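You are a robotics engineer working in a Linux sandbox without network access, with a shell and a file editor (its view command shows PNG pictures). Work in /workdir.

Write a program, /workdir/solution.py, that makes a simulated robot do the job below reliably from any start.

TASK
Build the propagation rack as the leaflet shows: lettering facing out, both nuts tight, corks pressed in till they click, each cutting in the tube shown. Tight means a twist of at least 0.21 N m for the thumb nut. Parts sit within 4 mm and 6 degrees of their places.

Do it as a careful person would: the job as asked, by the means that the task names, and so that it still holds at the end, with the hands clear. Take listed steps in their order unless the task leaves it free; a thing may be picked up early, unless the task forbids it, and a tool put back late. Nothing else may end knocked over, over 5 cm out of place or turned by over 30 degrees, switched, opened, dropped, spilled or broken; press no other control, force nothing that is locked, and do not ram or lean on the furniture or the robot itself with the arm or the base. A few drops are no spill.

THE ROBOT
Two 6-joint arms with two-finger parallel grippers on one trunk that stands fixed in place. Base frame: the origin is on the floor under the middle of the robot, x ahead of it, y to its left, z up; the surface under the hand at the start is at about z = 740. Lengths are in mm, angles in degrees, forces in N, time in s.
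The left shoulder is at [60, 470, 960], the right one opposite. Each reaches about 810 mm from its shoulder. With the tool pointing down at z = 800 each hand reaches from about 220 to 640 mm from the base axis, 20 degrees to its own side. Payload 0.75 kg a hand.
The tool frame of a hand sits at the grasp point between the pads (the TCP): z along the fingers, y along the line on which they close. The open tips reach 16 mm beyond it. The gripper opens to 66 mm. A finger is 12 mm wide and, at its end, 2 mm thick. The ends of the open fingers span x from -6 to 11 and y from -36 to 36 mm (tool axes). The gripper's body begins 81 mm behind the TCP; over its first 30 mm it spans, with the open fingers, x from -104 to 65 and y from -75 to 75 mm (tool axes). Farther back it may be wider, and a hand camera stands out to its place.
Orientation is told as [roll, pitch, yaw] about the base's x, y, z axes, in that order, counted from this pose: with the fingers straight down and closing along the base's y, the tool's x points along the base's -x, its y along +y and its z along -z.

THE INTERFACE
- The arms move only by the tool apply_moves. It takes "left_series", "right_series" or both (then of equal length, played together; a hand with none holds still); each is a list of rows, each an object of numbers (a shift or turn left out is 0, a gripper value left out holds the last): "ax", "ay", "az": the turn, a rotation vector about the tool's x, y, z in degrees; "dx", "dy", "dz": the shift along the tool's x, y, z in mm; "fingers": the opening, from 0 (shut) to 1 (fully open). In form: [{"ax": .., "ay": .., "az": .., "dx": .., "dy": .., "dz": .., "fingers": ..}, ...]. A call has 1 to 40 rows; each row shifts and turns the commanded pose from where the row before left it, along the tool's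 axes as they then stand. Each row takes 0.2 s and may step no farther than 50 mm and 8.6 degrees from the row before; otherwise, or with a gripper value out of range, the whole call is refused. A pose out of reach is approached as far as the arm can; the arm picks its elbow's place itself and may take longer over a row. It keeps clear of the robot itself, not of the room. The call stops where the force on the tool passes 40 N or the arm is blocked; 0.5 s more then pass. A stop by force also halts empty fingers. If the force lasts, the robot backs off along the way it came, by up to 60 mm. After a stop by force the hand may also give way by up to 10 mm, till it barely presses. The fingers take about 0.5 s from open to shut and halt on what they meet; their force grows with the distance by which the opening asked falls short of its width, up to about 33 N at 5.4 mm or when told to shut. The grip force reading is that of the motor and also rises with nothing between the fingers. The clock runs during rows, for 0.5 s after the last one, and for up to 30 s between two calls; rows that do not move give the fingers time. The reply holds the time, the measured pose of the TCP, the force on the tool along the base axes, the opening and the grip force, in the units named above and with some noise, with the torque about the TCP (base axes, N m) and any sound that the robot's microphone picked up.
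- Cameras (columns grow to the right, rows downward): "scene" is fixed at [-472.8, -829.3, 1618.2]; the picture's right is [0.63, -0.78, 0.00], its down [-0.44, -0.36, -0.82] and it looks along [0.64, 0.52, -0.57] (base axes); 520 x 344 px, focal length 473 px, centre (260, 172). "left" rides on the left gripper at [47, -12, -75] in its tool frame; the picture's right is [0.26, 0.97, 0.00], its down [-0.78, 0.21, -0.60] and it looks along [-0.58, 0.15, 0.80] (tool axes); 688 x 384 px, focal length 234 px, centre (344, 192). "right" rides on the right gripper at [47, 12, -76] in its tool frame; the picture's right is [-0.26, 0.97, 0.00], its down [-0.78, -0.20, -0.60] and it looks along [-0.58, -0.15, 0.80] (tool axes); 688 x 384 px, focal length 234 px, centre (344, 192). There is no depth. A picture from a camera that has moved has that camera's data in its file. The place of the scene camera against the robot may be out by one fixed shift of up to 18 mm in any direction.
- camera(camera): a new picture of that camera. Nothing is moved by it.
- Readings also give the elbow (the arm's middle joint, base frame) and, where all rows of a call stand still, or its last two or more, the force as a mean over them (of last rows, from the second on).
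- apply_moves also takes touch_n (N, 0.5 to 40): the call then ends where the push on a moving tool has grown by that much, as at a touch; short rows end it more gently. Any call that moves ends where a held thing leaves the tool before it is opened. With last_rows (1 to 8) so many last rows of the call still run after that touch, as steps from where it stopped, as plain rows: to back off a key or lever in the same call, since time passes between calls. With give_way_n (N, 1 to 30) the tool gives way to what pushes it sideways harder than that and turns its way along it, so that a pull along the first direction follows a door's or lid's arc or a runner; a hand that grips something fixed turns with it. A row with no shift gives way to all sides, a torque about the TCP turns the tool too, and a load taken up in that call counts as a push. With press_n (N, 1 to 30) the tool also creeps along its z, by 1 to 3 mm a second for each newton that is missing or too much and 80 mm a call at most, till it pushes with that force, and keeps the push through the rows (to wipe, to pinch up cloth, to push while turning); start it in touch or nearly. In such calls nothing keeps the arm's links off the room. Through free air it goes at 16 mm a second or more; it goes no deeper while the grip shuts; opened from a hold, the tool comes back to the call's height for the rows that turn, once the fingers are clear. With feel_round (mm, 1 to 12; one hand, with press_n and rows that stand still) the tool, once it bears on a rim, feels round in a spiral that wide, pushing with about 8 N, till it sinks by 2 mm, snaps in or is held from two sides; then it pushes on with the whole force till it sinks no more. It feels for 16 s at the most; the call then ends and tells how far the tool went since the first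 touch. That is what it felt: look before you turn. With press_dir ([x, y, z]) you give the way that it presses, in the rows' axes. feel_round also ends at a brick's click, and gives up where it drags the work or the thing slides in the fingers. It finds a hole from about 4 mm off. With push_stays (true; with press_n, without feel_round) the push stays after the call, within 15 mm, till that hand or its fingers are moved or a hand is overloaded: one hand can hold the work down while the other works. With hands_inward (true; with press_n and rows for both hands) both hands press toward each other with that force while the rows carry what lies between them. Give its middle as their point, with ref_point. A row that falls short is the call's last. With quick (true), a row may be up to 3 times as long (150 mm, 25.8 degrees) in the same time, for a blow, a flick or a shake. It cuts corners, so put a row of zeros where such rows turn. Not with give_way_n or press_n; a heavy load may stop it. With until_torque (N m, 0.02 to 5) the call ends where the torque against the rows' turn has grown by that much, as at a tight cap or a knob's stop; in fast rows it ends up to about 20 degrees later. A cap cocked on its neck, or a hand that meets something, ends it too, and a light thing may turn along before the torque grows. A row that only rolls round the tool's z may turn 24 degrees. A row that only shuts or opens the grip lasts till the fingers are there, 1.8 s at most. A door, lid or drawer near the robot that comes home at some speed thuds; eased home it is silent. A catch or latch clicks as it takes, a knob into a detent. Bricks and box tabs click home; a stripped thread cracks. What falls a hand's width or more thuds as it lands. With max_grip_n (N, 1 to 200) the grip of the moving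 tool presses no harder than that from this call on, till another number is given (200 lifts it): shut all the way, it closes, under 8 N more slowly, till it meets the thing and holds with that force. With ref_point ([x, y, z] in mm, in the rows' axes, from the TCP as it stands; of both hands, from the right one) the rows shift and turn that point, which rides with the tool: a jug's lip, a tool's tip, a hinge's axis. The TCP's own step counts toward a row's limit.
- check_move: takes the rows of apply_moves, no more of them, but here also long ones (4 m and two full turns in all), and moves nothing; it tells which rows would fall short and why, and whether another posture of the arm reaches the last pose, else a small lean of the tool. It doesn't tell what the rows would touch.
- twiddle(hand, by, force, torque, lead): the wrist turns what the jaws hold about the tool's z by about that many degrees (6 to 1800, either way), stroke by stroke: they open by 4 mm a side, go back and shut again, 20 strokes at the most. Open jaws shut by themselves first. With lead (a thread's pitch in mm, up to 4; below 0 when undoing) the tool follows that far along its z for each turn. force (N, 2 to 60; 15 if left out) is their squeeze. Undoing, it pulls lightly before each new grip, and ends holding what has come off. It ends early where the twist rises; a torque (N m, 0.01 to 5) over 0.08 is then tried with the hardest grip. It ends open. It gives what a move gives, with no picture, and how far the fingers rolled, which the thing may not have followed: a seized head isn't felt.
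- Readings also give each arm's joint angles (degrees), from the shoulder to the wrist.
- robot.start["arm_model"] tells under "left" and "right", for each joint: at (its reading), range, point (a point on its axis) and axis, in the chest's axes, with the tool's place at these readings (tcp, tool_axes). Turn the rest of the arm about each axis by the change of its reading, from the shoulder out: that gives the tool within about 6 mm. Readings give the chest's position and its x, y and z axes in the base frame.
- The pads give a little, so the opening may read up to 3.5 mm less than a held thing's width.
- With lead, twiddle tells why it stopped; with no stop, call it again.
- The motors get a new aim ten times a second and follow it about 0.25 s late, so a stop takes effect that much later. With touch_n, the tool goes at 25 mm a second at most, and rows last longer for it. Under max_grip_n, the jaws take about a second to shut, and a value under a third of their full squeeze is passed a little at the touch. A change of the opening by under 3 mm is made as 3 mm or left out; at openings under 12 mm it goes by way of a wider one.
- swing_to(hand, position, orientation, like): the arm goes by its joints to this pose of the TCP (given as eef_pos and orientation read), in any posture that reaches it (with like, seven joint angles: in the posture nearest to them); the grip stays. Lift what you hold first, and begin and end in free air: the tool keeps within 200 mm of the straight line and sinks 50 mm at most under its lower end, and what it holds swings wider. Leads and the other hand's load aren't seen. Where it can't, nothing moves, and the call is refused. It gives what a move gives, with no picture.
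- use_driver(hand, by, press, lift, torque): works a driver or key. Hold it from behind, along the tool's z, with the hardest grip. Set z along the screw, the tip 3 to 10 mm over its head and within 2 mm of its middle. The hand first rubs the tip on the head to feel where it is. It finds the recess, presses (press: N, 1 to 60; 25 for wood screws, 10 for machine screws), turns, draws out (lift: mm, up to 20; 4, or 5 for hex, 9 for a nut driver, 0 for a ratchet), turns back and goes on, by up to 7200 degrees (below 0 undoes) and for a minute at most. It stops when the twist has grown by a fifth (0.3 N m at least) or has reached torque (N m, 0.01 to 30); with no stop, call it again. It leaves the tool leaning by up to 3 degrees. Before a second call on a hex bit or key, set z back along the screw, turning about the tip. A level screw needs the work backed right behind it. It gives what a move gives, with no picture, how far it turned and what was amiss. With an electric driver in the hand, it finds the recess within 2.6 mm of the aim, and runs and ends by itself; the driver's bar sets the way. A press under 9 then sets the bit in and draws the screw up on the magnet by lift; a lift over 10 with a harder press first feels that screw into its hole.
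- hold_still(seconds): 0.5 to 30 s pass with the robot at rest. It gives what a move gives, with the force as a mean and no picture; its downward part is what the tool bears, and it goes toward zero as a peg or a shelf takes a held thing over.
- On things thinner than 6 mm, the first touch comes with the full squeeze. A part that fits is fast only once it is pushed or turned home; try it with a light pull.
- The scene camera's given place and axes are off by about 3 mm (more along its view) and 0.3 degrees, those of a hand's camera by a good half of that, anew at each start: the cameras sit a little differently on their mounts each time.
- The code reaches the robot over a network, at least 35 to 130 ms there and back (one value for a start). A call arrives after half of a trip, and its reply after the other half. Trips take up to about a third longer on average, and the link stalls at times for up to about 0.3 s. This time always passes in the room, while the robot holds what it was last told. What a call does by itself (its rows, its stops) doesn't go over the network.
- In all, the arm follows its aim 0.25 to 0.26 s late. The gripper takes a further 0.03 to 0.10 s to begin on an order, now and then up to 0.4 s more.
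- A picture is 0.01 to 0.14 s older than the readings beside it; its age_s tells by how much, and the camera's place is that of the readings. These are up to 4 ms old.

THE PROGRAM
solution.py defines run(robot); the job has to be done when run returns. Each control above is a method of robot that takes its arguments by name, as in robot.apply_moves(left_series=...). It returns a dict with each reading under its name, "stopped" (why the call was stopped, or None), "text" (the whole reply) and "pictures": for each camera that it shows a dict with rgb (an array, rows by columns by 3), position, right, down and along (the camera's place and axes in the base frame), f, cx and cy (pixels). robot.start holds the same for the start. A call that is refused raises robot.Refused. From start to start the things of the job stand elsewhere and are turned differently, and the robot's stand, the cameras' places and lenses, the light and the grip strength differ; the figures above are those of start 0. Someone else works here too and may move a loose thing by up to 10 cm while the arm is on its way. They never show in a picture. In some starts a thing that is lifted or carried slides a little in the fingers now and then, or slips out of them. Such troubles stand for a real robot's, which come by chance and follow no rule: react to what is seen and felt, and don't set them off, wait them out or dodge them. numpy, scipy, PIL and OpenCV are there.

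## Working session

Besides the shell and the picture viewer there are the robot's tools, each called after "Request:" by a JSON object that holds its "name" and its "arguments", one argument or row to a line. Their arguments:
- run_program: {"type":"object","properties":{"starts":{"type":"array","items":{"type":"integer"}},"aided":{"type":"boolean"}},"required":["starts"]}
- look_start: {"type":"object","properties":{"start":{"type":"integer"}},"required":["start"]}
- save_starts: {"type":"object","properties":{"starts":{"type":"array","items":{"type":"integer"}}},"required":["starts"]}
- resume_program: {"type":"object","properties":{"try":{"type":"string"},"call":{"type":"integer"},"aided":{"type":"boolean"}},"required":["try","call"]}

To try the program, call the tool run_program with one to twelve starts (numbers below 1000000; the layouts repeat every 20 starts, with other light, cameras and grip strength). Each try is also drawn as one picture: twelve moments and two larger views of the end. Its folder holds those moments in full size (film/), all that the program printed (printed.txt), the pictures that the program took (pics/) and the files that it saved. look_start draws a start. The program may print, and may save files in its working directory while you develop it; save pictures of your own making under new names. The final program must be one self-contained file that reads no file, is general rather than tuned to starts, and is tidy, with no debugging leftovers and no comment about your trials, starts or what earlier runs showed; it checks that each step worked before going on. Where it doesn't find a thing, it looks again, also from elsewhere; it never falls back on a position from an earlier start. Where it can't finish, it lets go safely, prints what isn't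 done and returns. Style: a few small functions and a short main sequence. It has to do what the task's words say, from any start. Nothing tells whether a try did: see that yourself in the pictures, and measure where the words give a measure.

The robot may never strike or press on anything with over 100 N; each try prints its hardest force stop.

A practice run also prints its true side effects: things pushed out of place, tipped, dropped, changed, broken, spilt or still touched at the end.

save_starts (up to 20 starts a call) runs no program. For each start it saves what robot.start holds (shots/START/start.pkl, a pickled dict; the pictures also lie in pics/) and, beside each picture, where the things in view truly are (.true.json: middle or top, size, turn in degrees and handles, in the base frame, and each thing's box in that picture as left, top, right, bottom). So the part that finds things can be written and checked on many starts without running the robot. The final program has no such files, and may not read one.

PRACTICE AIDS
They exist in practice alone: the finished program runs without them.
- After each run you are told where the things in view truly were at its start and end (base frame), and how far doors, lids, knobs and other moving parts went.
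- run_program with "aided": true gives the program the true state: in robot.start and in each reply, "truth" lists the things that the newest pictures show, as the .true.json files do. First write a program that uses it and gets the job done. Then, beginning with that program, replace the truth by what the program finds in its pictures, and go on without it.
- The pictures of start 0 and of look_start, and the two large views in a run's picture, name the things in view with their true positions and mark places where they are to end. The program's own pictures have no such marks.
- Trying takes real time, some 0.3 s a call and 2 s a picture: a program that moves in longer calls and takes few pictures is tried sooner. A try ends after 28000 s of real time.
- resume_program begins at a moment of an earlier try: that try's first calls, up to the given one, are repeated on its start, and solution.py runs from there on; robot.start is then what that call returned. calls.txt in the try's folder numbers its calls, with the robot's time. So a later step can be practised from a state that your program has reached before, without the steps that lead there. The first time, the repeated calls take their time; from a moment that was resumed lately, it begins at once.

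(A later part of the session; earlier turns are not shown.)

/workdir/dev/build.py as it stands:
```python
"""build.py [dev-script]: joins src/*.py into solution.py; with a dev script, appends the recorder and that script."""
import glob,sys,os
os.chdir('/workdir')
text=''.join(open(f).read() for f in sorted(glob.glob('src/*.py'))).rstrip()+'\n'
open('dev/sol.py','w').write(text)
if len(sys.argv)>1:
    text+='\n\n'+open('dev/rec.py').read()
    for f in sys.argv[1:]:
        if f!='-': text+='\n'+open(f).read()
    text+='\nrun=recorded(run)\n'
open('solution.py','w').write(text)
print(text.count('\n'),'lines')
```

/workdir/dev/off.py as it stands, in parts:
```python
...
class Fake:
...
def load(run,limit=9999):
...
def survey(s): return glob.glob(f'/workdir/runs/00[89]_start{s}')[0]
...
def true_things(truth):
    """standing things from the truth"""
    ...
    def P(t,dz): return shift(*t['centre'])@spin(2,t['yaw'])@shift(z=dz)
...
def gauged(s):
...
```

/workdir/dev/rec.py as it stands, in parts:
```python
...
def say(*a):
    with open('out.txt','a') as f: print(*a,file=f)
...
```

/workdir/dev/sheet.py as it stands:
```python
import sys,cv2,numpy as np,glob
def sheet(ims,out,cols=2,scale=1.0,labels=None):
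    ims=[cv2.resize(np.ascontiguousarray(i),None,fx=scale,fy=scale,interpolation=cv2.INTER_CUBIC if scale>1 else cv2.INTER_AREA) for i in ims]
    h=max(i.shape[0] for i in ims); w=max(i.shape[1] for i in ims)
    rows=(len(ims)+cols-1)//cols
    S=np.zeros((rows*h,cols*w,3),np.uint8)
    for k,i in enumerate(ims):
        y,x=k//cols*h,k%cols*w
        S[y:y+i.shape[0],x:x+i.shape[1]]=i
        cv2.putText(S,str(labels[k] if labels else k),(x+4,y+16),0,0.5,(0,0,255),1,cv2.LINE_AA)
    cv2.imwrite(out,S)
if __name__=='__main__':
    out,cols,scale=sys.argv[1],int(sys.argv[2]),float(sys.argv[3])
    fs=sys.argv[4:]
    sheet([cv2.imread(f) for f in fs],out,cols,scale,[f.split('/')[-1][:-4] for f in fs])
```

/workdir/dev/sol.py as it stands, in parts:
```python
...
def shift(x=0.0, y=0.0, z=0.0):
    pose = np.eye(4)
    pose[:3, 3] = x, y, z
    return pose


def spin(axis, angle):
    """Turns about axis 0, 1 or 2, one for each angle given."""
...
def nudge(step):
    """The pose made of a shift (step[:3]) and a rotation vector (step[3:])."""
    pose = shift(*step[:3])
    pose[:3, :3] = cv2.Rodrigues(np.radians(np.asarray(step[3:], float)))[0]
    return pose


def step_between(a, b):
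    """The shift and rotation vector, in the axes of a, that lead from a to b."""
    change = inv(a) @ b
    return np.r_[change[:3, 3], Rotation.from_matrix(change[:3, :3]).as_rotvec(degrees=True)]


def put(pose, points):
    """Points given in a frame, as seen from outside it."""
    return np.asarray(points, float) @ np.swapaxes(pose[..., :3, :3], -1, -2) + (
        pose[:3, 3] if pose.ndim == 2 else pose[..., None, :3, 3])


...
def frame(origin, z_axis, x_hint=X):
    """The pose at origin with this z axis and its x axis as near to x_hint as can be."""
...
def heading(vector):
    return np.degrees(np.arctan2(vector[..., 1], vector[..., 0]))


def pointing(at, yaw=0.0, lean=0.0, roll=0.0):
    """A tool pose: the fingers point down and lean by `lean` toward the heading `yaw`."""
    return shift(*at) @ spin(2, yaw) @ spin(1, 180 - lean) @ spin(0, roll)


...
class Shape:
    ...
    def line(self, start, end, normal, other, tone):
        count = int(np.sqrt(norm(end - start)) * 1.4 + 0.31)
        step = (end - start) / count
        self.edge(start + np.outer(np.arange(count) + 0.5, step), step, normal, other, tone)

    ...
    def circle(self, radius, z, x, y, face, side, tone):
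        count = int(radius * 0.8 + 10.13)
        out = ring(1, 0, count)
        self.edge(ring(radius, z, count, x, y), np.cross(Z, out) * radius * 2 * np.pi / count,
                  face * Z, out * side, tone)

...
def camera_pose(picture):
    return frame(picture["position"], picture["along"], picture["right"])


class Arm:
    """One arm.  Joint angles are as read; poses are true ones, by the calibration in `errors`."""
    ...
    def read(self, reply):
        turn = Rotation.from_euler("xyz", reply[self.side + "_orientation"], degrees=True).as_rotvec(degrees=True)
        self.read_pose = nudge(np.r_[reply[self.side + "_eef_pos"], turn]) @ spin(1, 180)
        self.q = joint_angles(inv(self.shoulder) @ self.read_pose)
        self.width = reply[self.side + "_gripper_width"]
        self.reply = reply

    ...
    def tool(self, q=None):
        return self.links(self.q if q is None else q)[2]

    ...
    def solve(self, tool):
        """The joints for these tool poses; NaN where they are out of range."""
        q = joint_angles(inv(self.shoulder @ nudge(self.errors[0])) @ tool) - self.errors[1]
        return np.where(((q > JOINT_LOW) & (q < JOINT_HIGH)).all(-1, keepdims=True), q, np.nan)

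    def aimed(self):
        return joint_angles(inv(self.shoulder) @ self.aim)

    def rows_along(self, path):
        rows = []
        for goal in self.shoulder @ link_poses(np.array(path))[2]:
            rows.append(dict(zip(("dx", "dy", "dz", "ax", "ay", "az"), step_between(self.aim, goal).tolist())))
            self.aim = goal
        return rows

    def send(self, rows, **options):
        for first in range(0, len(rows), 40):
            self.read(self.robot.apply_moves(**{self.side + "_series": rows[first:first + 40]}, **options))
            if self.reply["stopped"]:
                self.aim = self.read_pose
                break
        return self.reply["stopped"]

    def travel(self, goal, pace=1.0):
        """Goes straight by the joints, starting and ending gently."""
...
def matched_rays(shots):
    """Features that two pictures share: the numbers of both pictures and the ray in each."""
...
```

```bash
cd /workdir && cut -c1-170 runs/010_start0/out.txt | sed 's/  */ /g; s/aim \[[^]]*\]//' | head -110
```

```text
lag [ 0.46 0.08 1.14 -0.05 -0.63 0.34]
still  q [ 0.01 -0. 0.04 -0. -0.04 0.01] tcp [ 0. 0.1 -0.2] F [0.5, -1.6, 3.4] 3.4
still  q [ 0.01 -0.01 0.12 0. -0.11 0. ] tcp [-0.1 0.2 -0.5] F [-0.5, -0.9, 3.6] 4.2
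still  q [ 0.03 0.02 0.1 -0.02 -0.01 0.04] tcp [-0.1 0.5 -0.7] F [0.7, -1.1, 3.8] 5.0
tiny  q [ 0.04 0.01 0.14 -0.02 -0.05 0.05] tcp [-0.1 0.6 -0.9] F [0.6, -2.0, 3.4] 5.8
tiny  q [ 0.05 0.01 0.18 -0.03 -0.1 0.05] tcp [-0.1 0.7 -1.1] F [0.7, 0.3, 3.2] 6.6
tiny  q [ 0.05 0. 0.17 -0.03 -0.08 0.05] tcp [-0.1 0.7 -1. ] F [-0.8, 0.1, 2.4] 7.5
tiny  q [ 0.06 0.06 0.1 -0.04 0.04 0.08] tcp [-0.1 0.8 -1.2] F [-0.8, 0.1, 2.2] 8.2
tiny  q [ 0.07 0.06 0.14 -0.05 -0.01 0.08] tcp [-0.1 0.9 -1.4] F [-0.5, -0.1, 2.6] 9.1
tiny  q [ 0.07 0.05 0.18 -0.05 -0.03 0.09] tcp [-0.1 1. -1.5] F [-0.7, 0.0, 2.1] 9.9
dx1  q [ 0.1 0.08 0.51 -0.1 -0.3 0.23] tcp [-0.5 1.7 -3.5] F [2.4, -4.2, 2.8] 10.7
dx1  q [ 0.06 0.06 0.8 0.03 -0.45 0.12] tcp [-1.1 2.4 -4.8] F [2.8, -5.4, 3.1] 11.5
dx1  q [ 0.07 0.07 1.08 0. -0.55 0.13] tcp [-1.8 3.3 -6.5] F [4.4, -6.1, 2.7] 12.3
dx1  q [ 0.11 0.09 1.3 -0.02 -0.68 0.18] tcp [-2. 4. -7.8] F [4.5, -5.9, 1.6] 13.1
dx1  q [ 0.11 0.08 1.91 -0.05 -0.99 0.18] tcp [ -3.4 5.6 -11. ] F [5.6, -8.2, 0.1] 13.9
dx1  q [ 0.14 0.12 2.23 -0.08 -1.15 0.21] tcp [ -4. 6.6 -13.1] F [7.0, -9.1, 0.2] 14.7
dx1  q [ 0.09 0.08 2.66 0.05 -1.42 0.08] tcp [ -4.9 7.5 -14.9] F [7.4, -9.8, -1.8] 15.5
dx1  q [ 0.08 0.05 2.78 0.06 -1.52 0.07] tcp [ -5.1 7.7 -15.3] F [7.7, -9.3, -0.9] 16.3
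dx1  q [ 0.1 0.02 2.91 0.04 -1.53 0.1 ] tcp [ -5.4 8.3 -15.8] F [8.0, -9.9, -2.0] 17.1
dx1  q [ 0.12 -0.17 3.49 0.03 -1.81 0.1 ] tcp [ -6.5 9.8 -17.1] F [8.1, -10.4, -2.8] 17.9
dx1  q [ 0.09 -0.41 4.02 0.06 -2.2 0.05] tcp [ -7.4 10.6 -17.6] F [8.6, -11.7, -1.3] 18.8
dx1  q [ 0.09 -0.51 4.09 0.06 -2.17 0.06] tcp [ -7.6 10.9 -17.1] F [8.7, -11.1, -1.4] 19.6
dx1  q [ 0.12 -0.74 4.44 0.04 -2.19 0.09] tcp [ -8.4 12.2 -17. ] F [8.3, -10.4, -0.8] 20.4
dx1  q [ 0.1 -0.91 4.79 0.05 -2.37 0.06] tcp [ -9.2 12.9 -17.3] F [8.1, -9.9, -1.7] 21.2
dx-1  q [ 0.14 -0.98 5.1 -0.01 -2.51 0.22] tcp [ -9.7 13.9 -18.3] F [4.3, -4.7, -3.3] 22.0
dx-1  q [ 0.13 -0.95 5.02 0.01 -2.36 0.11] tcp [ -9.8 14. -18.2] F [0.4, -2.6, -3.5] 22.8
dx-1  q [ 0.11 -0.95 4.98 0.12 -2.21 0.02] tcp [ -9.9 14.3 -18.1] F [-1.7, 0.5, -3.4] 23.6
dx-1  q [ 0.17 -1.01 4.46 -0. -1.85 0.17] tcp [ -8.7 13.2 -15. ] F [-3.2, 3.9, -3.3] 24.4
dx-1  q [ 0.16 -0.97 4.23 0.01 -1.76 0.16] tcp [ -8.2 12.5 -14.1] F [-3.5, 4.6, -2.0] 25.2
dx-1  q [ 0.14 -1.02 4.03 0.04 -1.7 0.12] tcp [ -7.7 11.7 -12.5] F [-4.7, 5.1, -2.0] 26.0
dx-1  q [ 0.14 -1.01 3.76 0.07 -1.64 0.12] tcp [ -6.9 10.8 -11.1] F [-5.4, 7.4, -1.8] 26.8
dx-1  q [ 0.18 -0.97 3.53 0.05 -1.45 0.17] tcp [ -6.3 10.6 -10.3] F [-5.9, 7.8, -2.2] 27.6
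dx-1  q [ 0.18 -0.98 3.44 0.05 -1.35 0.18] tcp [-6.2 10.5 -9.8] F [-6.1, 7.4, -1.4] 28.4
dx-1  q [ 0.18 -0.94 3.09 0.07 -1.23 0.17] tcp [-5.3 9.4 -8.2] F [-8.4, 8.6, -0.3] 29.3
dx-1  q [ 0.18 -0.82 2.69 0.08 -1.06 0.17] tcp [-4.4 8.4 -7.2] F [-7.9, 8.9, -0.1] 30.1
dx-1  q [ 0.18 -0.53 2.06 0.07 -0.72 0.19] tcp [-3.3 7. -6.5] F [-8.4, 8.9, -0.4] 30.9
dx-1  q [ 0.18 -0.51 2.01 0.07 -0.69 0.19] tcp [-3.2 6.9 -6.4] F [-7.8, 9.5, 0.1] 31.7
dx-1  q [ 0.18 -0.36 1.65 0.06 -0.48 0.19] tcp [-2.6 6.1 -5.9] F [-8.1, 9.7, -0.8] 32.5
j0+1  q [ 0.19 -0.34 1.6 0.06 -0.45 0.22] tcp [-2.4 6.1 -5.8] F [-8.1, 8.0, -1.1] 33.3
j0+1  q [ 0.58 -0.34 1.62 0.06 -0.47 0.19] tcp [ 0.3 8.4 -5.9] F [-7.8, 7.8, -0.6] 34.1
j0+1  q [ 0.84 -0.33 1.57 -0.09 -0.34 0.34] tcp [ 1.7 9.8 -5.8] F [-6.6, 8.3, -0.9] 34.9
j0+1  q [ 1.2 -0.19 1.4 -0.12 -0.21 0.42] tcp [ 4.4 11.7 -6.2] F [-8.7, 9.0, 0.0] 35.7
j0+1  q [ 1.36 -0.19 1.41 -0.03 -0.83 0.33] tcp [ 7. 11.3 -5.8] F [-1.3, 1.7, 1.4] 36.5
j0+1  q [ 1.58 -0.19 1.42 -0.13 -0.33 0.5 ] tcp [ 7.2 13.7 -6.2] F [-7.5, 8.2, -0.5] 37.3
j0+1  q [ 1.84 -0.2 1.42 -0.2 -0.44 0.4 ] tcp [ 9.1 14.9 -6.1] F [-7.3, 7.2, -0.3] 38.2
j0-1  q [ 1.84 -0.14 1.31 -0.21 -0.28 0.42] tcp [ 9.1 14.9 -6.1] F [-5.3, 5.7, -0.7] 39.0
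j0-1  q [ 1.84 -0.14 1.31 -0.21 -0.28 0.42] tcp [ 9.1 14.9 -6.1] F [-7.3, 8.0, -0.4] 39.9
j0-1  q [ 1.79 -0.17 1.36 -0.18 -0.4 0.35] tcp [ 8.9 14.5 -6. ] F [-6.3, 7.7, -0.4] 40.7
j0-1  q [ 1.58 -0.09 1.24 -0.2 -0.26 0.35] tcp [ 7.5 13.2 -6.2] F [-6.3, 8.1, -1.3] 41.5
j0-1  q [ 1.27 -0.12 1.22 -0.18 -0.32 0.33] tcp [ 5.5 11.1 -5.8] F [-5.4, 7.7, -0.3] 42.3
j0-1  q [ 1.12 -0.12 1.23 -0.19 -0.32 0.39] tcp [ 4.4 10.2 -5.8] F [-5.3, 8.6, -0.8] 43.1
j0-1  q [ 0.81 -0.1 1.21 -0.19 -0.33 0.38] tcp [ 2.3 8.3 -5.9] F [-6.1, 8.2, -0.6] 43.9
j1+1  q [ 0.78 0.04 1.16 -0.17 -0.51 0.33] tcp [ 2.6 7.6 -6.7] F [-4.0, 5.1, 1.6] 44.7
j1+1  q [ 0.81 0.37 1.09 -0.23 -0.37 0.39] tcp [ 2.4 8. -9.5] F [-6.2, 7.9, 0.7] 45.5
j1+1  q [ 0.8 0.63 1.02 -0.28 -0.37 0.49] tcp [ 2.2 7.8 -11.5] F [-5.9, 8.0, 0.8] 46.3
j1+1  q [ 0.78 0.83 1.07 -0.2 -0.21 0.43] tcp [ 1.6 8.6 -13.8] F [-7.0, 9.4, -0.5] 47.1
j1+1  q [ 0.8 0.86 1.08 -0.28 -0.55 0.49] tcp [ 2.2 7.7 -13.8] F [-1.3, 3.1, 2.3] 48.0
j1+1  q [ 0.76 1.22 1.08 -0.23 -0.31 0.42] tcp [ 1.3 8.6 -17.4] F [-4.9, 6.1, 0.7] 48.8
j1+1  q [ 0.75 1.22 1.13 -0.2 -0.57 0.38] tcp [ 1.6 8.1 -17.5] F [-1.4, 1.3, 2.6] 49.6
j1-1  q [ 0.75 1.27 1.05 -0.24 -0.44 0.51] tcp [ 1.5 8.1 -17.6] F [-1.2, 3.0, 0.5] 50.4
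j1-1  q [ 0.74 1.23 1.14 -0.22 -0.58 0.49] tcp [ 1.5 8. -17.6] F [1.4, -2.1, 1.4] 51.2
j1-1  q [ 0.74 1.27 1.05 -0.25 -0.34 0.51] tcp [ 1.2 8.3 -17.7] F [-0.4, 0.2, -1.4] 52.0
j1-1  q [ 0.71 1.28 1.04 -0.2 -0.43 0.35] tcp [ 1.3 7.9 -17.6] F [2.5, -2.3, -0.4] 52.8
j1-1  q [ 0.72 1.21 1.14 -0.23 -0.26 0.38] tcp [ 0.7 8.7 -17.7] F [1.6, -0.1, -2.3] 53.8
j1-1  q [ 0.7 1.23 1.06 -0.21 -0.31 0.34] tcp [ 0.9 8.2 -17.4] F [2.1, -2.4, -4.0] 54.6
j1-1  q [ 0.71 1.23 0.99 -0.39 -0.24 0.65] tcp [ 0.7 7.8 -17. ] F [5.2, -6.3, -3.0] 55.4
j2+1  q [ 0.71 1.02 1.07 -0.37 -0.32 0.64] tcp [ 0.8 7.8 -15.5] F [3.2, -4.6, -3.2] 56.2
j2+1  q [ 0.71 1.03 1.29 -0.38 -0.44 0.64] tcp [ 0.3 8.3 -16.7] F [8.4, -9.3, -1.1] 57.0
j2+1  q [ 0.71 1. 1.8 -0.4 -0.72 0.64] tcp [ -0.8 9.6 -19.1] F [9.2, -8.9, -1.6] 57.8
j2+1  q [ 0.7 0.98 1.87 -0.41 -0.68 0.64] tcp [ -1.2 9.9 -19.4] F [7.5, -7.7, -1.7] 58.6
j2+1  q [ 0.67 0.91 2.26 -0.34 -0.49 0.57] tcp [ -2.9 11.9 -21.1] F [4.0, -3.2, -2.5] 59.5
j2+1  q [ 0.66 0.95 2.15 -0.34 -0.42 0.56] tcp [ -2.8 11.6 -20.9] F [7.4, -8.9, -1.1] 60.3
j2+1  q [ 0.66 0.9 2.95 -0.38 -0.97 0.66] tcp [ -4.4 13.3 -24.5] F [8.4, -10.0, -1.2] 61.1
j2-1  q [ 0.65 0.88 2.95 -0.31 -0.55 0.61] tcp [ -5.2 14.5 -24.7] F [-0.4, 1.4, -3.9] 61.9
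j2-1  q [ 0.67 0.93 2.74 -0.41 -0.59 0.69] tcp [ -4.5 13.5 -23.9] F [1.0, -0.9, -2.9] 62.7
j2-1  q [ 0.67 0.88 2.42 -0.39 -0.43 0.69] tcp [ -3.7 12.6 -21.8] F [-2.7, 2.3, -3.8] 63.5
j2-1  q [ 0.66 0.87 2.35 -0.35 -0.64 0.65] tcp [ -3. 11.7 -21.1] F [-0.6, 1.0, -3.7] 64.3
j2-1  q [ 0.66 0.85 2.02 -0.33 -0.49 0.66] tcp [ -2.1 10.8 -19.2] F [-2.9, 2.9, -3.3] 65.1
j2-1  q [ 0.63 0.79 1.99 -0.29 -0.6 0.6 ] tcp [ -1.9 10.2 -18.4] F [-0.6, 0.4, -3.4] 65.9
j2-1  q [ 0.66 0.86 1.26 -0.37 -0.25 0.59] tcp [ -0.2 8.3 -15.2] F [-2.2, 3.7, -3.3] 66.7
j3+1  q [ 0.63 0.79 1.33 0.21 -0.39 0.43] tcp [ 1. 9. -14.7] F [0.9, 0.9, -3.1] 67.5
j3+1  q [ 0.63 0.8 1.27 0.21 -0.34 0.44] tcp [ 1.1 8.9 -14.5] F [-0.4, -0.2, -2.3] 68.3
j3+1  q [ 0.65 0.73 1.35 0.7 -0.4 0.19] tcp [ 2.3 10. -14.2] F [0.9, 0.4, -1.9] 69.2
j3+1  q [ 0.62 0.72 1.35 0.81 -0.48 0.19] tcp [ 2.5 9.8 -14. ] F [0.5, -0.2, -2.5] 70.0
j3+1  q [ 0.63 0.8 1.23 1.17 -0.82 0.18] tcp [ 4.4 9.2 -13.8] F [7.5, -8.3, -1.6] 70.8
j3+1  q [ 0.63 0.76 1.29 1.18 -0.94 0.17] tcp [ 4.5 9.1 -13.7] F [7.8, -8.7, -1.2] 71.6
j3+1  q [ 0.62 0.74 1.28 1.58 -0.87 0.22] tcp [ 5.2 9.8 -13.4] F [0.8, -1.8, -2.0] 72.4
j3-1  q [ 0.62 0.73 1.28 1.56 -0.76 0.24] tcp [ 5. 10.1 -13.4] F [-1.4, 2.6, -2.3] 73.2
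j3-1  q [ 0.6 0.67 1.35 1.15 -0.61 0.17] tcp [ 3.4 9.9 -13.5] F [-2.8, 4.2, -2.5] 74.0
j3-1  q [ 0.59 0.69 1.29 1.15 -0.56 0.15] tcp [ 3.4 9.7 -13.3] F [-2.1, 3.4, -1.8] 74.8
j3-1  q [ 0.58 0.7 1.25 1.15 -0.54 0.15] tcp [ 3.4 9.6 -13.2] F [0.4, 1.7, -2.1] 75.6
j3-1  q [ 0.61 0.7 1.23 0.71 -0.45 0.23] tcp [ 2.5 9.1 -13.2] F [-1.9, 3.7, -2.2] 76.5
j3-1  q [ 0.58 0.65 1.34 0.52 -0.63 0.21] tcp [ 1.9 8.5 -13.2] F [-0.2, 2.4, -0.7] 77.4
j3-1  q [ 0.56 0.67 1.22 0.25 -0.77 0.15] tcp [ 1.8 7.1 -12.7] F [3.0, -3.7, -2.0] 78.2
j4+1  q [0.55 0.72 1.11 0.25 0.11 0.15] tcp [ 0.3 9. -13.2] F [-1.9, 3.3, -2.3] 79.0
j4+1  q [0.55 0.68 1.15 0.25 0.11 0.15] tcp [ 0.2 9.1 -13.1] F [1.5, -0.2, -0.2] 79.8
j4+1  q [0.54 0.7 1.08 0.26 0.16 0.13] tcp [ 0.2 8.9 -12.9] F [1.2, -1.0, -1.6] 80.6
j4+1  q [0.53 0.69 1.1 0.26 0.15 0.12] tcp [ 0.1 8.9 -12.9] F [5.4, -4.9, -1.2] 81.4
j4+1  q [0.54 0.66 1.15 0.18 0.63 0.18] tcp [ -1.1 10.3 -13.3] F [2.4, -1.8, -1.6] 82.2
j4+1  q [0.54 0.64 1.28 0.19 0.51 0.17] tcp [ -1.3 10.5 -13.8] F [7.2, -8.3, 0.6] 83.0
j4+1  q [0.53 0.65 1.32 0.25 0.87 0.13] tcp [ -2.1 11.7 -14.4] F [2.0, -1.9, -1.8] 83.8
j4-1  q [0.53 0.69 1.23 0.22 1.13 0.16] tcp [ -2.4 12. -14.4] F [0.6, 0.9, -2.3] 84.6
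j4-1  q [0.52 0.62 1.32 0.24 0.79 0.23] tcp [ -2. 11.4 -14.1] F [0.9, -0.1, -1.8] 85.4
j4-1  q [0.52 0.62 1.31 0.24 0.81 0.23] tcp [ -2. 11.4 -14. ] F [-2.3, 3.4, -2.5] 86.2
j4-1  q [0.57 0.6 1.26 0.14 0.67 0.34] tcp [ -1.4 10.9 -13.4] F [-2.6, 3.6, -1.7] 87.1
j4-1  q [0.51 0.55 1.22 0.19 0.46 0.25] tcp [ -1.1 9.9 -12.6] F [-4.0, 6.4, -1.3] 87.9
j4-1  q [ 0.5 0.55 1.21 0.27 -0.02 0.19] tcp [ -0. 8.6 -12.1] F [-2.9, 4.3, -0.8] 88.7
j4-1  q [ 0.53 0.58 1.11 0.15 -0.06 0.29] tcp [ 0.4 8.1 -11.8] F [-1.5, 3.2, -1.8] 89.5
cpu 0.3 calls 108
```

```bash
cd /workdir && cat > dev/t_leaf.py <<'E'
from off import *
def landmarks(shots):
    pairs,rays=matched_rays(shots)
    ends=np.array([s.pose for s in shots])[pairs]
    a,b=np.einsum("nkij,nkj->kni",ends[...,:3,:3],rays); line=ends[:,1,:3,3]-ends[:,0,:3,3]
    n=np.cross(a,b); s=norm(n,axis=1)
    ta=(np.cross(line,b)*n).sum(1)/s**2; tb=(np.cross(line,a)*n).sum(1)/s**2
    ok=(s>.15)&(abs((n*line).sum(1))/s<1.0)&(ta>50)&(tb>50)
    return (ends[:,0,:3,3]+a*ta[:,None])[ok]
ims=[]
for s in map(int,sys.argv[1:]):
    arms,shots,truth=gauged(s); P=landmarks(shots[:24]); pickle.dump(P,open(survey(s)+'/pts.pkl','wb'))
    Q=P[(P[:,2]>770)&(P[:,2]<1100)&(norm(P[:,:2],axis=1)<1000)]
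    best=(0,)
    for yaw in np.arange(-40,41,1.):
        for lean in np.arange(20,41,2.):
            n=(spin(2,yaw)@spin(1,lean))[:3,0]; d=Q@n; h=np.convolve(np.bincount(((d+1000)/2).astype(int).clip(0)),[1,1,1],'same')
            if h.max()>best[0]: best=(h.max(),yaw,lean,n,h.argmax()*2-999)
    c,yaw,lean,n,d=best; I=Q[abs(Q@n-d)<4]; m=np.median(I,0); I=I[norm(I-m,axis=1)<330]; n=np.linalg.svd(I-I.mean(0),full_matrices=False)[2][2]; n*=np.sign(n[0])
    F=frame(I.mean(0),-n,np.cross(Z,n)); L=put(inv(F),I); foot=I.mean(0)+F[:3,1]*(740-I.mean(0)[2])/F[2,1]
    lt=[t for t in true_things(truth) if t.name=='ltray'][0].pose[:3,3]
    print(s,len(P),len(I),'yaw %.1f lean %.1f'%(heading(n),np.degrees(np.arcsin(-n[2]))),'foot',foot.round(),'y',(I[:,1].min().round(),I[:,1].max().round()),'ztop',I[:,2].max().round(),'ltray',lt.round())
E
export OMP_NUM_THREADS=1 OPENBLAS_NUM_THREADS=1; cd dev; (python3 t_leaf.py 0 1 2 3 4 5 6 7 8 9 > /tmp/o1 &  python3 t_leaf.py 10 11 12 13 14 15 16 17 18 19 > /tmp/o2; wait); cat /tmp/o1 /tmp/o2 | sed 's/np.float64//g'
```

```text
0 2183 1436 yaw -3.0 lean 30.0 foot [543. 217. 740.] y ((5.0), (410.0)) ztop 1003.0 ltray [365. 255. 740.]
1 1370 641 yaw -5.4 lean 30.2 foot [624. 149. 740.] y ((-43.0), (357.0)) ztop 997.0 ltray [415. 255. 740.]
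2 1293 567 yaw -3.8 lean 30.0 foot [657. 346. 740.] y ((149.0), (551.0)) ztop 1002.0 ltray [465. 355. 740.]
3 890 378 yaw -8.3 lean 30.1 foot [631. 249. 740.] y ((52.0), (449.0)) ztop 999.0 ltray [415. 305. 740.]
4 1691 784 yaw 6.8 lean 30.2 foot [672. 272. 740.] y ((79.0), (477.0)) ztop 1001.0 ltray [465. 355. 740.]
5 1401 826 yaw 0.7 lean 30.0 foot [572. 240. 740.] y ((29.0), (435.0)) ztop 998.0 ltray [365. 255. 740.]
6 2069 1289 yaw 15.7 lean 30.2 foot [610. 287. 740.] y ((52.0), (477.0)) ztop 1002.0 ltray [415. 305. 740.]
7 1467 835 yaw 0.4 lean 30.1 foot [580. 238. 740.] y ((26.0), (429.0)) ztop 997.0 ltray [365. 255. 740.]
8 1877 1192 yaw 5.8 lean 29.9 foot [560. 267. 740.] y ((58.0), (450.0)) ztop 997.0 ltray [365. 255. 740.]
9 1686 898 yaw -7.1 lean 30.2 foot [609. 272. 740.] y ((83.0), (493.0)) ztop 1000.0 ltray [415. 305. 740.]
10 1590 852 yaw -12.0 lean 29.9 foot [588. 196. 740.] y ((-2.0), (400.0)) ztop 1002.0 ltray [365. 255. 740.]
11 1103 414 yaw -2.3 lean 29.9 foot [651. 194. 740.] y ((8.0), (409.0)) ztop 1002.0 ltray [465. 255. 740.]
12 1285 644 yaw -8.3 lean 30.0 foot [638. 311. 740.] y ((111.0), (522.0)) ztop 1003.0 ltray [415. 305. 740.]
13 2478 1654 yaw 15.2 lean 30.1 foot [573. 285. 740.] y ((69.0), (473.0)) ztop 1002.0 ltray [359. 258. 740.]
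14 1593 678 yaw -5.1 lean 30.2 foot [674. 271. 740.] y ((74.0), (479.0)) ztop 1002.0 ltray [465. 355. 740.]
15 1508 625 yaw -0.7 lean 30.1 foot [685. 263. 740.] y ((63.0), (470.0)) ztop 1002.0 ltray [465. 305. 740.]
16 1155 545 yaw 5.3 lean 30.1 foot [639. 153. 740.] y ((-32.0), (375.0)) ztop 1008.0 ltray [415. 205. 740.]
17 1412 668 yaw -6.1 lean 30.1 foot [652. 252. 740.] y ((53.0), (450.0)) ztop 1001.0 ltray [465. 355. 740.]
18 1754 955 yaw 3.3 lean 30.2 foot [597. 258. 740.] y ((48.0), (448.0)) ztop 1001.0 ltray [415. 305. 740.]
19 1139 570 yaw -17.0 lean 29.6 foot [627. 132. 740.] y ((-62.0), (341.0)) ztop 1002.0 ltray [415. 155. 740.]
```

```bash
cd /workdir && cat > dev/t_plat.py <<'E'
from off import *
# top view of the scene picture at platform height
ims=[]
for s in (0,1,5,10):
    st=pickle.load(open(f'/workdir/shots/{s}/start.pkl','rb')); p=st['pictures']['scene']; C=camera_pose(p)
    xs,ys=np.meshgrid(np.arange(500,-300,-2.),np.arange(800,-800,-2.),indexing='ij'); P=np.stack([xs,ys,xs*0+833],-1)
    c=(P-C[:3,3])@C[:3,:3]; u=c[...,:2]/c[...,2:]*p['f']+[p['cx']-.5,p['cy']-.5]
    im=cv2.remap(np.asarray(p['rgb'])[:,:,::-1].copy(),u.astype('f4'),None,cv2.INTER_LINEAR)
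    for x in(100,150,200): cv2.line(im,(0,int((500-x)/2)),(800,int((500-x)/2)),(0,0,255),1)
    ims.append(im)
sheet(ims,'/workdir/v/a.png',2,.9)
E
cd dev; python3 t_plat.py
```

```text
(no output)
```

View /workdir/v/a.png

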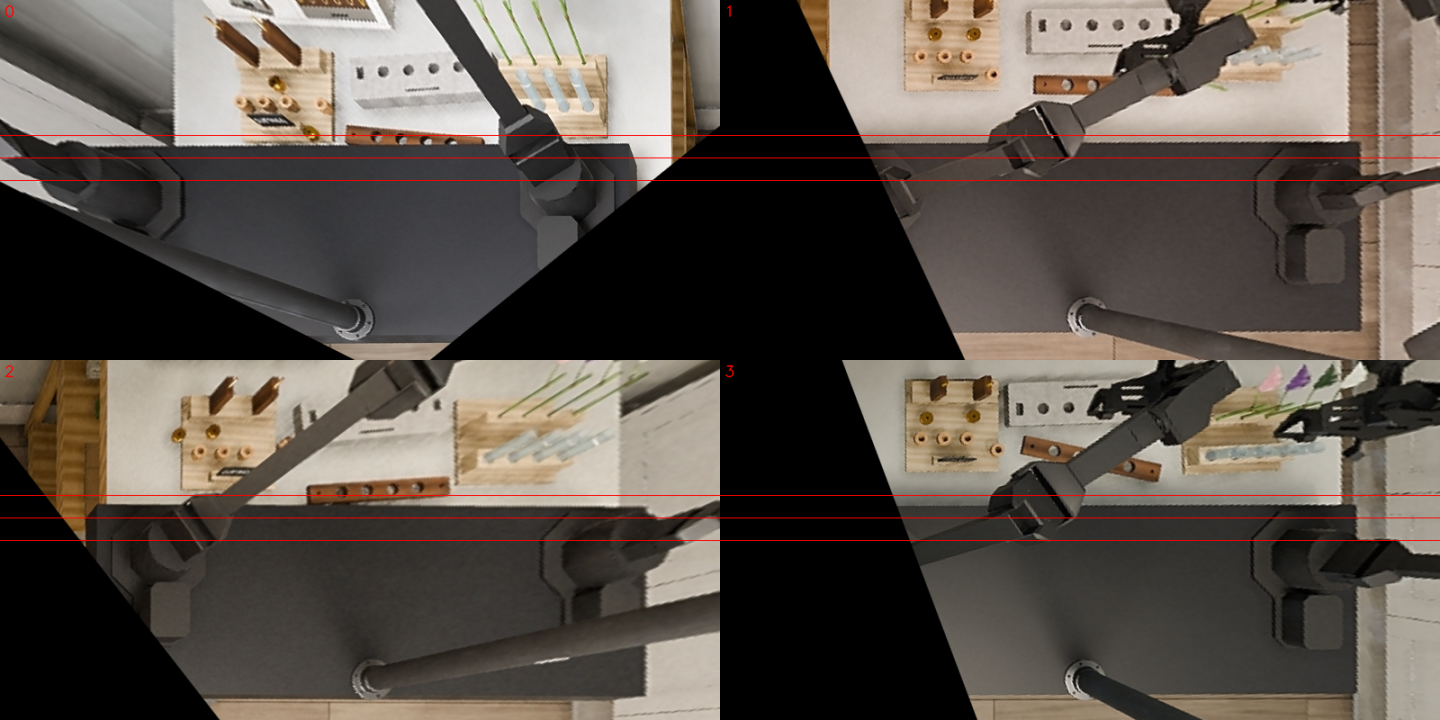

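```bash
cd /workdir
cat > dev/x_fine.py <<'E'
FRICTION = np.array([.22, .45, .38, .12, .1, .18])
def glide(self,goal,step=8,k=1):
    start=self.tool(); d=step_between(start,goal); n=int(max(norm(d[:3])/step,norm(d[3:])/3))+1
    path=self.solve(np.array([start@nudge(d*s) for s in np.arange(n+1)/n]))
    return self.send(self.rows_along(path[1:]+k*FRICTION*np.tanh((path[-1]-path[0])/.3))+[{}])
def settle(self,goal,mode):
    target=self.solve(goal); E=[]
    for _ in range(7):
        E.append(step_between(goal,self.tool()))
        miss=target-self.q; lag=self.aimed()-self.q
        if mode==0: aim=target+lag
        if mode==1: aim=target+np.where((lag*miss>0)|(abs(miss)<.08),lag,.6*FRICTION*np.sign(miss))
        if mode==2: aim=target+FRICTION*np.tanh(miss/.15)
        if mode==3: aim=target+np.where(lag*miss>0,lag*.8,lag*np.exp(-abs(miss)/.1))+.3*FRICTION*np.tanh(miss/.15)
        self.send(self.rows_along([aim])+[{}])
    return np.array(E)
def run(robot):
    arms=[Arm(robot,s) for s in('left','right')]; a=arms[0]; rng=np.random.default_rng(0)
    a.other=arms[1]
    out={m:[] for m in range(4)}
    for i in range(12):
        P=pointing((rng.uniform(330,450),rng.uniform(60,330),rng.uniform(860,900)),rng.uniform(-70,0),rng.uniform(0,35))
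        for m in range(4):
            a.travel(a.solve(shift(z=70)@P@shift(*rng.normal(0,12,3)))); a.travel(a.solve(shift(z=40)@P)); glide(a,P); out[m].append(settle(a,P,m))
    for m in out:
        E=np.array(out[m]); e=norm(E[...,:3],axis=-1); l=norm(E[...,:2],axis=-1)
        say(m,'3d',e.mean(0),'lat',l.mean(0),'best lat',np.minimum.accumulate(l,1).max(0),'rot',norm(E[...,3:],axis=-1).mean(0)[[0,3,6]])
    p=a.aim; e=Rotation.from_matrix((p@spin(1,180))[:3,:3]).as_euler('xyz',degrees=True)
    for d in (0,20,0):
        r=robot.swing_to(hand='left',position=(p[:3,3]+[0,0,d]).tolist(),orientation=e.tolist()); a.read(r); say(step_between(shift(z=d)@p,a.read_pose),r['time'],r['text'][:200])
E
python3 dev/build.py dev/x_fine.py
```

```text
824 lines
```

Request:
{"name": "run_program", "arguments": {
  "starts": [0,7]
}}

```text
start 0: the program ran to its end; ended at 587 s after 483 calls; force stops 0; side effects: none; picture: runs/011_start0/film.png
truly, at the start (base frame, mm): rack base middle [401.0, -90.0, 753.0], turned -86.0 degrees; rack rail middle [258.0, -56.0, 746.0], turned -96.0 degrees; name plate middle [285.0, 255.0, 770.0], turned -90.0 degrees; rack upright middle [445.0, 305.0, 798.0], turned -90.0 degrees; rack upright middle [445.0, 205.0, 798.0], turned -90.0 degrees; rooting tube middle [306.0, -325.0, 804.0], turned -90.0 degrees; green cutting middle [426.0, -437.0, 845.0], turned -90.0 degrees; rooting tube middle [306.0, -381.0, 804.0], turned -90.0 degrees; pink cutting middle [425.0, -325.0, 845.0], turned -90.0 degrees; rooting tube middle [306.0, -437.0, 804.0], turned -90.0 degrees; white cutting middle [426.0, -493.0, 845.0], turned -90.0 degrees; rooting tube middle [307.0, -493.0, 804.0], turned -90.0 degrees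; purple cutting middle [425.0, -381.0, 845.0], turned -90.0 degrees; thumb nut middle [388.0, 263.0, 757.0], turned -88.0 degrees; thumb nut middle [268.0, 181.0, 757.0], turned -69.0 degrees; bored cork middle [335.0, 336.0, 760.0], turned -90.0 degrees
truly, at the end (base frame, mm): rack base middle [401.0, -90.0, 753.0], turned -86.0 degrees; rack rail middle [258.0, -56.0, 746.0], turned -96.0 degrees; name plate middle [285.0, 255.0, 770.0], turned -90.0 degrees; rack upright middle [445.0, 305.0, 798.0], turned -90.0 degrees; rack upright middle [445.0, 205.0, 798.0], turned -90.0 degrees; rooting tube middle [306.0, -325.0, 804.0], turned -90.0 degrees; green cutting middle [426.0, -437.0, 845.0], turned -90.0 degrees; rooting tube middle [306.0, -381.0, 804.0], turned -90.0 degrees; pink cutting middle [425.0, -325.0, 845.0], turned -90.0 degrees; rooting tube middle [306.0, -437.0, 804.0], turned -90.0 degrees; white cutting middle [426.0, -493.0, 845.0], turned -90.0 degrees; rooting tube middle [307.0, -493.0, 804.0], turned -90.0 degrees; purple cutting middle [425.0, -381.0, 845.0], turned -90.0 degrees; thumb nut middle [388.0, 263.0, 757.0], turned -88.0 degrees; thumb nut middle [268.0, 181.0, 757.0], turned -69.0 degrees; bored cork middle [335.0, 336.0, 760.0], turned -90.0 degrees

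start 7: the program ran to its end; ended at 561 s after 483 calls; force stops 0; side effects: none; picture: runs/011_start7/film.png
truly, at the start (base frame, mm): rack base middle [397.0, -58.0, 753.0], turned -93.0 degrees; rack rail middle [271.0, -88.0, 746.0], turned -85.0 degrees; name plate middle [285.0, 255.0, 770.0], turned -90.0 degrees; rack upright middle [445.0, 305.0, 798.0], turned -90.0 degrees; rack upright middle [445.0, 205.0, 798.0], turned -90.0 degrees; rooting tube middle [279.0, -320.0, 804.0], turned -88.0 degrees; green cutting middle [403.0, -427.0, 845.0], turned -88.0 degrees; rooting tube middle [281.0, -376.0, 804.0], turned -88.0 degrees; pink cutting middle [399.0, -315.0, 845.0], turned -88.0 degrees; rooting tube middle [283.0, -432.0, 804.0], turned -88.0 degrees; white cutting middle [405.0, -483.0, 845.0], turned -88.0 degrees; rooting tube middle [286.0, -488.0, 804.0], turned -88.0 degrees; purple cutting middle [401.0, -371.0, 845.0], turned -88.0 degrees; thumb nut middle [380.0, 262.0, 757.0], turned 93.0 degrees; thumb nut middle [393.0, 182.0, 757.0], turned -102.0 degrees; bored cork middle [335.0, 336.0, 760.0], turned -90.0 degrees
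truly, at the end (base frame, mm): rack base middle [397.0, -58.0, 753.0], turned -93.0 degrees; rack rail middle [271.0, -88.0, 746.0], turned -85.0 degrees; name plate middle [285.0, 255.0, 770.0], turned -90.0 degrees; rack upright middle [445.0, 305.0, 798.0], turned -90.0 degrees; rack upright middle [445.0, 205.0, 798.0], turned -90.0 degrees; rooting tube middle [279.0, -320.0, 804.0], turned -88.0 degrees; green cutting middle [403.0, -427.0, 845.0], turned -88.0 degrees; rooting tube middle [281.0, -376.0, 804.0], turned -88.0 degrees; pink cutting middle [399.0, -315.0, 845.0], turned -88.0 degrees; rooting tube middle [283.0, -432.0, 804.0], turned -88.0 degrees; white cutting middle [405.0, -483.0, 845.0], turned -88.0 degrees; rooting tube middle [286.0, -488.0, 804.0], turned -88.0 degrees; purple cutting middle [401.0, -371.0, 845.0], turned -88.0 degrees; thumb nut middle [380.0, 262.0, 757.0], turned 93.0 degrees; thumb nut middle [393.0, 182.0, 757.0], turned -102.0 degrees; bored cork middle [335.0, 336.0, 760.0], turned -90.0 degrees
```

```bash
cd /workdir && cat runs/011_*/out.txt | sed 's/  */ /g'
```

```text
0 3d [2.01 2.08 2.62 3.25 2.21 1.87 1.48] lat [1.65 1.71 1.96 2.72 1.77 1.43 1.07] best lat [2.8 2.8 2.07 2.07 1.99 1.99 1.99] rot [0.52 0.58 0.4 ]
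1 3d [2.07 1.75 1.97 1.92 1.52 1.74 1.34] lat [1.65 1.55 1.62 1.53 1.3 1.64 1.31] best lat [3.43 1.57 1.42 1.42 1.32 1.32 0.95] rot [0.52 0.4 0.47]
2 3d [2.07 1.78 1.42 1.37 1.35 1.38 1.36] lat [1.73 1.63 1.29 1.22 1.23 1.26 1.27] best lat [3.37 2.56 2.45 2.45 2.34 2.27 2.17] rot [0.53 0.45 0.5 ]
3 3d [2.37 1.54 1.95 1.97 1.91 1.33 1.06] lat [1.74 1.2 1.48 1.41 1.57 1.11 0.91] best lat [3.47 2.21 1.87 1.1 1.1 1.02 1.02] rot [0.51 0.38 0.3 ]
[ 2.81 1.34 1.17 -0.05 0.51 -0.34] 585.0 time: 585.0
left_eef_pos: [352.3, 202.9, 879.8]
left_orientation: [0.1, -33.7, -63.7]
left_contact_force: [1.5, 0.2, 0.9]
left_torque: [0.01, 0.13, -0.12]
left_gripper_width: 66.0
left_gripper_force: 
[13.98 -2.82 8.67 0.95 1.91 -0.36] 585.9 time: 585.9
left_eef_pos: [346.4, 205.6, 887.3]
left_orientation: [-0.9, -32.3, -63.7]
left_contact_force: [0.6, 0.5, -5.9]
left_torque: [0.02, -0.09, 0.01]
left_gripper_width: 66.0
left_gripper_force
[ 1.46 0.51 0.63 0.21 0.31 -0.09] 586.9 time: 586.9
left_eef_pos: [351.9, 201.8, 881.0]
left_orientation: [0.0, -33.9, -64.0]
left_contact_force: [1.8, 0.6, 4.2]
left_torque: [0.01, 0.09, -0.02]
left_gripper_width: 66.0
left_gripper_force: 
cpu 1.1 calls 483
0 3d [1.83 2.37 2.87 2.83 2.18 1.94 1.55] lat [1.6 1.61 2.18 2.29 1.8 1.56 1.32] best lat [3.19 1.53 1.48 1.48 1.48 1.18 1.18] rot [0.53 0.53 0.32]
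1 3d [2.03 2.73 2.47 1.58 1.42 1.42 1.49] lat [1.79 1.92 2.01 1.26 1.11 1.19 1.22] best lat [3.21 3.21 2.53 1.34 1.14 1.14 1.14] rot [0.54 0.33 0.46]
2 3d [1.83 1.95 1.42 1.63 1.45 1.44 1.55] lat [1.6 1.59 1.19 1.44 1.28 1.29 1.32] best lat [3.41 2.35 2.27 2.27 2.18 2.08 1.95] rot [0.56 0.44 0.45]
3 3d [1.59 2.11 2.55 2.15 1.83 1.28 1.05] lat [1.32 1.27 1.96 1.78 1.48 0.97 0.86] best lat [3.01 1.77 1.77 1.73 1.73 1.19 0.78] rot [0.52 0.48 0.29]
[ 6.27 -0.54 3.26 0.42 0.87 -0.3 ] 559.1 time: 559.1
left_eef_pos: [353.8, 203.2, 880.1]
left_orientation: [0.6, -34.0, -64.5]
left_contact_force: [-0.8, 1.1, -0.1]
left_torque: [-0.02, -0.1, 0.02]
left_gripper_width: 66.0
left_gripper_force
[14.43 -2.58 8.14 0.9 1.97 -0.63] 560.0 time: 560.0
left_eef_pos: [350.4, 205.9, 891.4]
left_orientation: [-0.1, -32.9, -64.1]
left_contact_force: [-1.1, 0.7, -5.5]
left_torque: [-0.04, -0.13, 0.01]
left_gripper_width: 66.0
left_gripper_for
[ 2.17 0.86 1.03 0.12 0.47 -0.3 ] 560.9 time: 560.9
left_eef_pos: [355.9, 201.9, 884.3]
left_orientation: [0.9, -34.4, -64.5]
left_contact_force: [1.6, -1.2, 4.1]
left_torque: [0.02, 0.13, -0.04]
left_gripper_width: 66.0
left_gripper_force:
cpu 1.0 calls 483
```

```bash
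cd /workdir && cat > dev/t_lag2.py <<'E'
from off import *
ims=[]
for s in (0,7):
    R=Fake(f'/workdir/runs/011_start{s}'); a=Arm(R,'left'); D=[]
    for name,k,r in R.log:
        if name!='apply_moves': continue
        rows=k['left_series']; q0=a.q.copy(); a0=a.aimed()
        for row in rows: a.aim=a.aim@nudge([row.get(x,0) for x in("dx","dy","dz","ax","ay","az")])
        a.read(r); D.append((len(rows),a0,q0,a.aimed(),a.q))
    n,a0,q0,a1,q1=map(np.array,zip(*D)); m=n==2
    for j in range(6):
        im=np.full((300,300,3),255,'u1'); cv2.line(im,(150,0),(150,300),(200,)*3); cv2.line(im,(0,150),(300,150),(200,)*3)
        for t in(-1,1): cv2.line(im,(150+t*100,145),(150+t*100,155),(0,)*3)
        for x,y,c in zip((a1-q0)[m,j],(q1-q0)[m,j],(a1-a0)[m,j]): cv2.circle(im,(int(150+x*100),int(150-y*100)),1,(0,0,255) if c>.1 else (255,0,0) if c<-.1 else (0,160,0),-1)
        ims.append(im)
    pickle.dump(D,open(f'/tmp/D{s}.pkl','wb'))
sheet(ims,'/workdir/v/a.png',6,.85)
E
cd dev; python3 t_lag2.py
```

```text
(no output)
```

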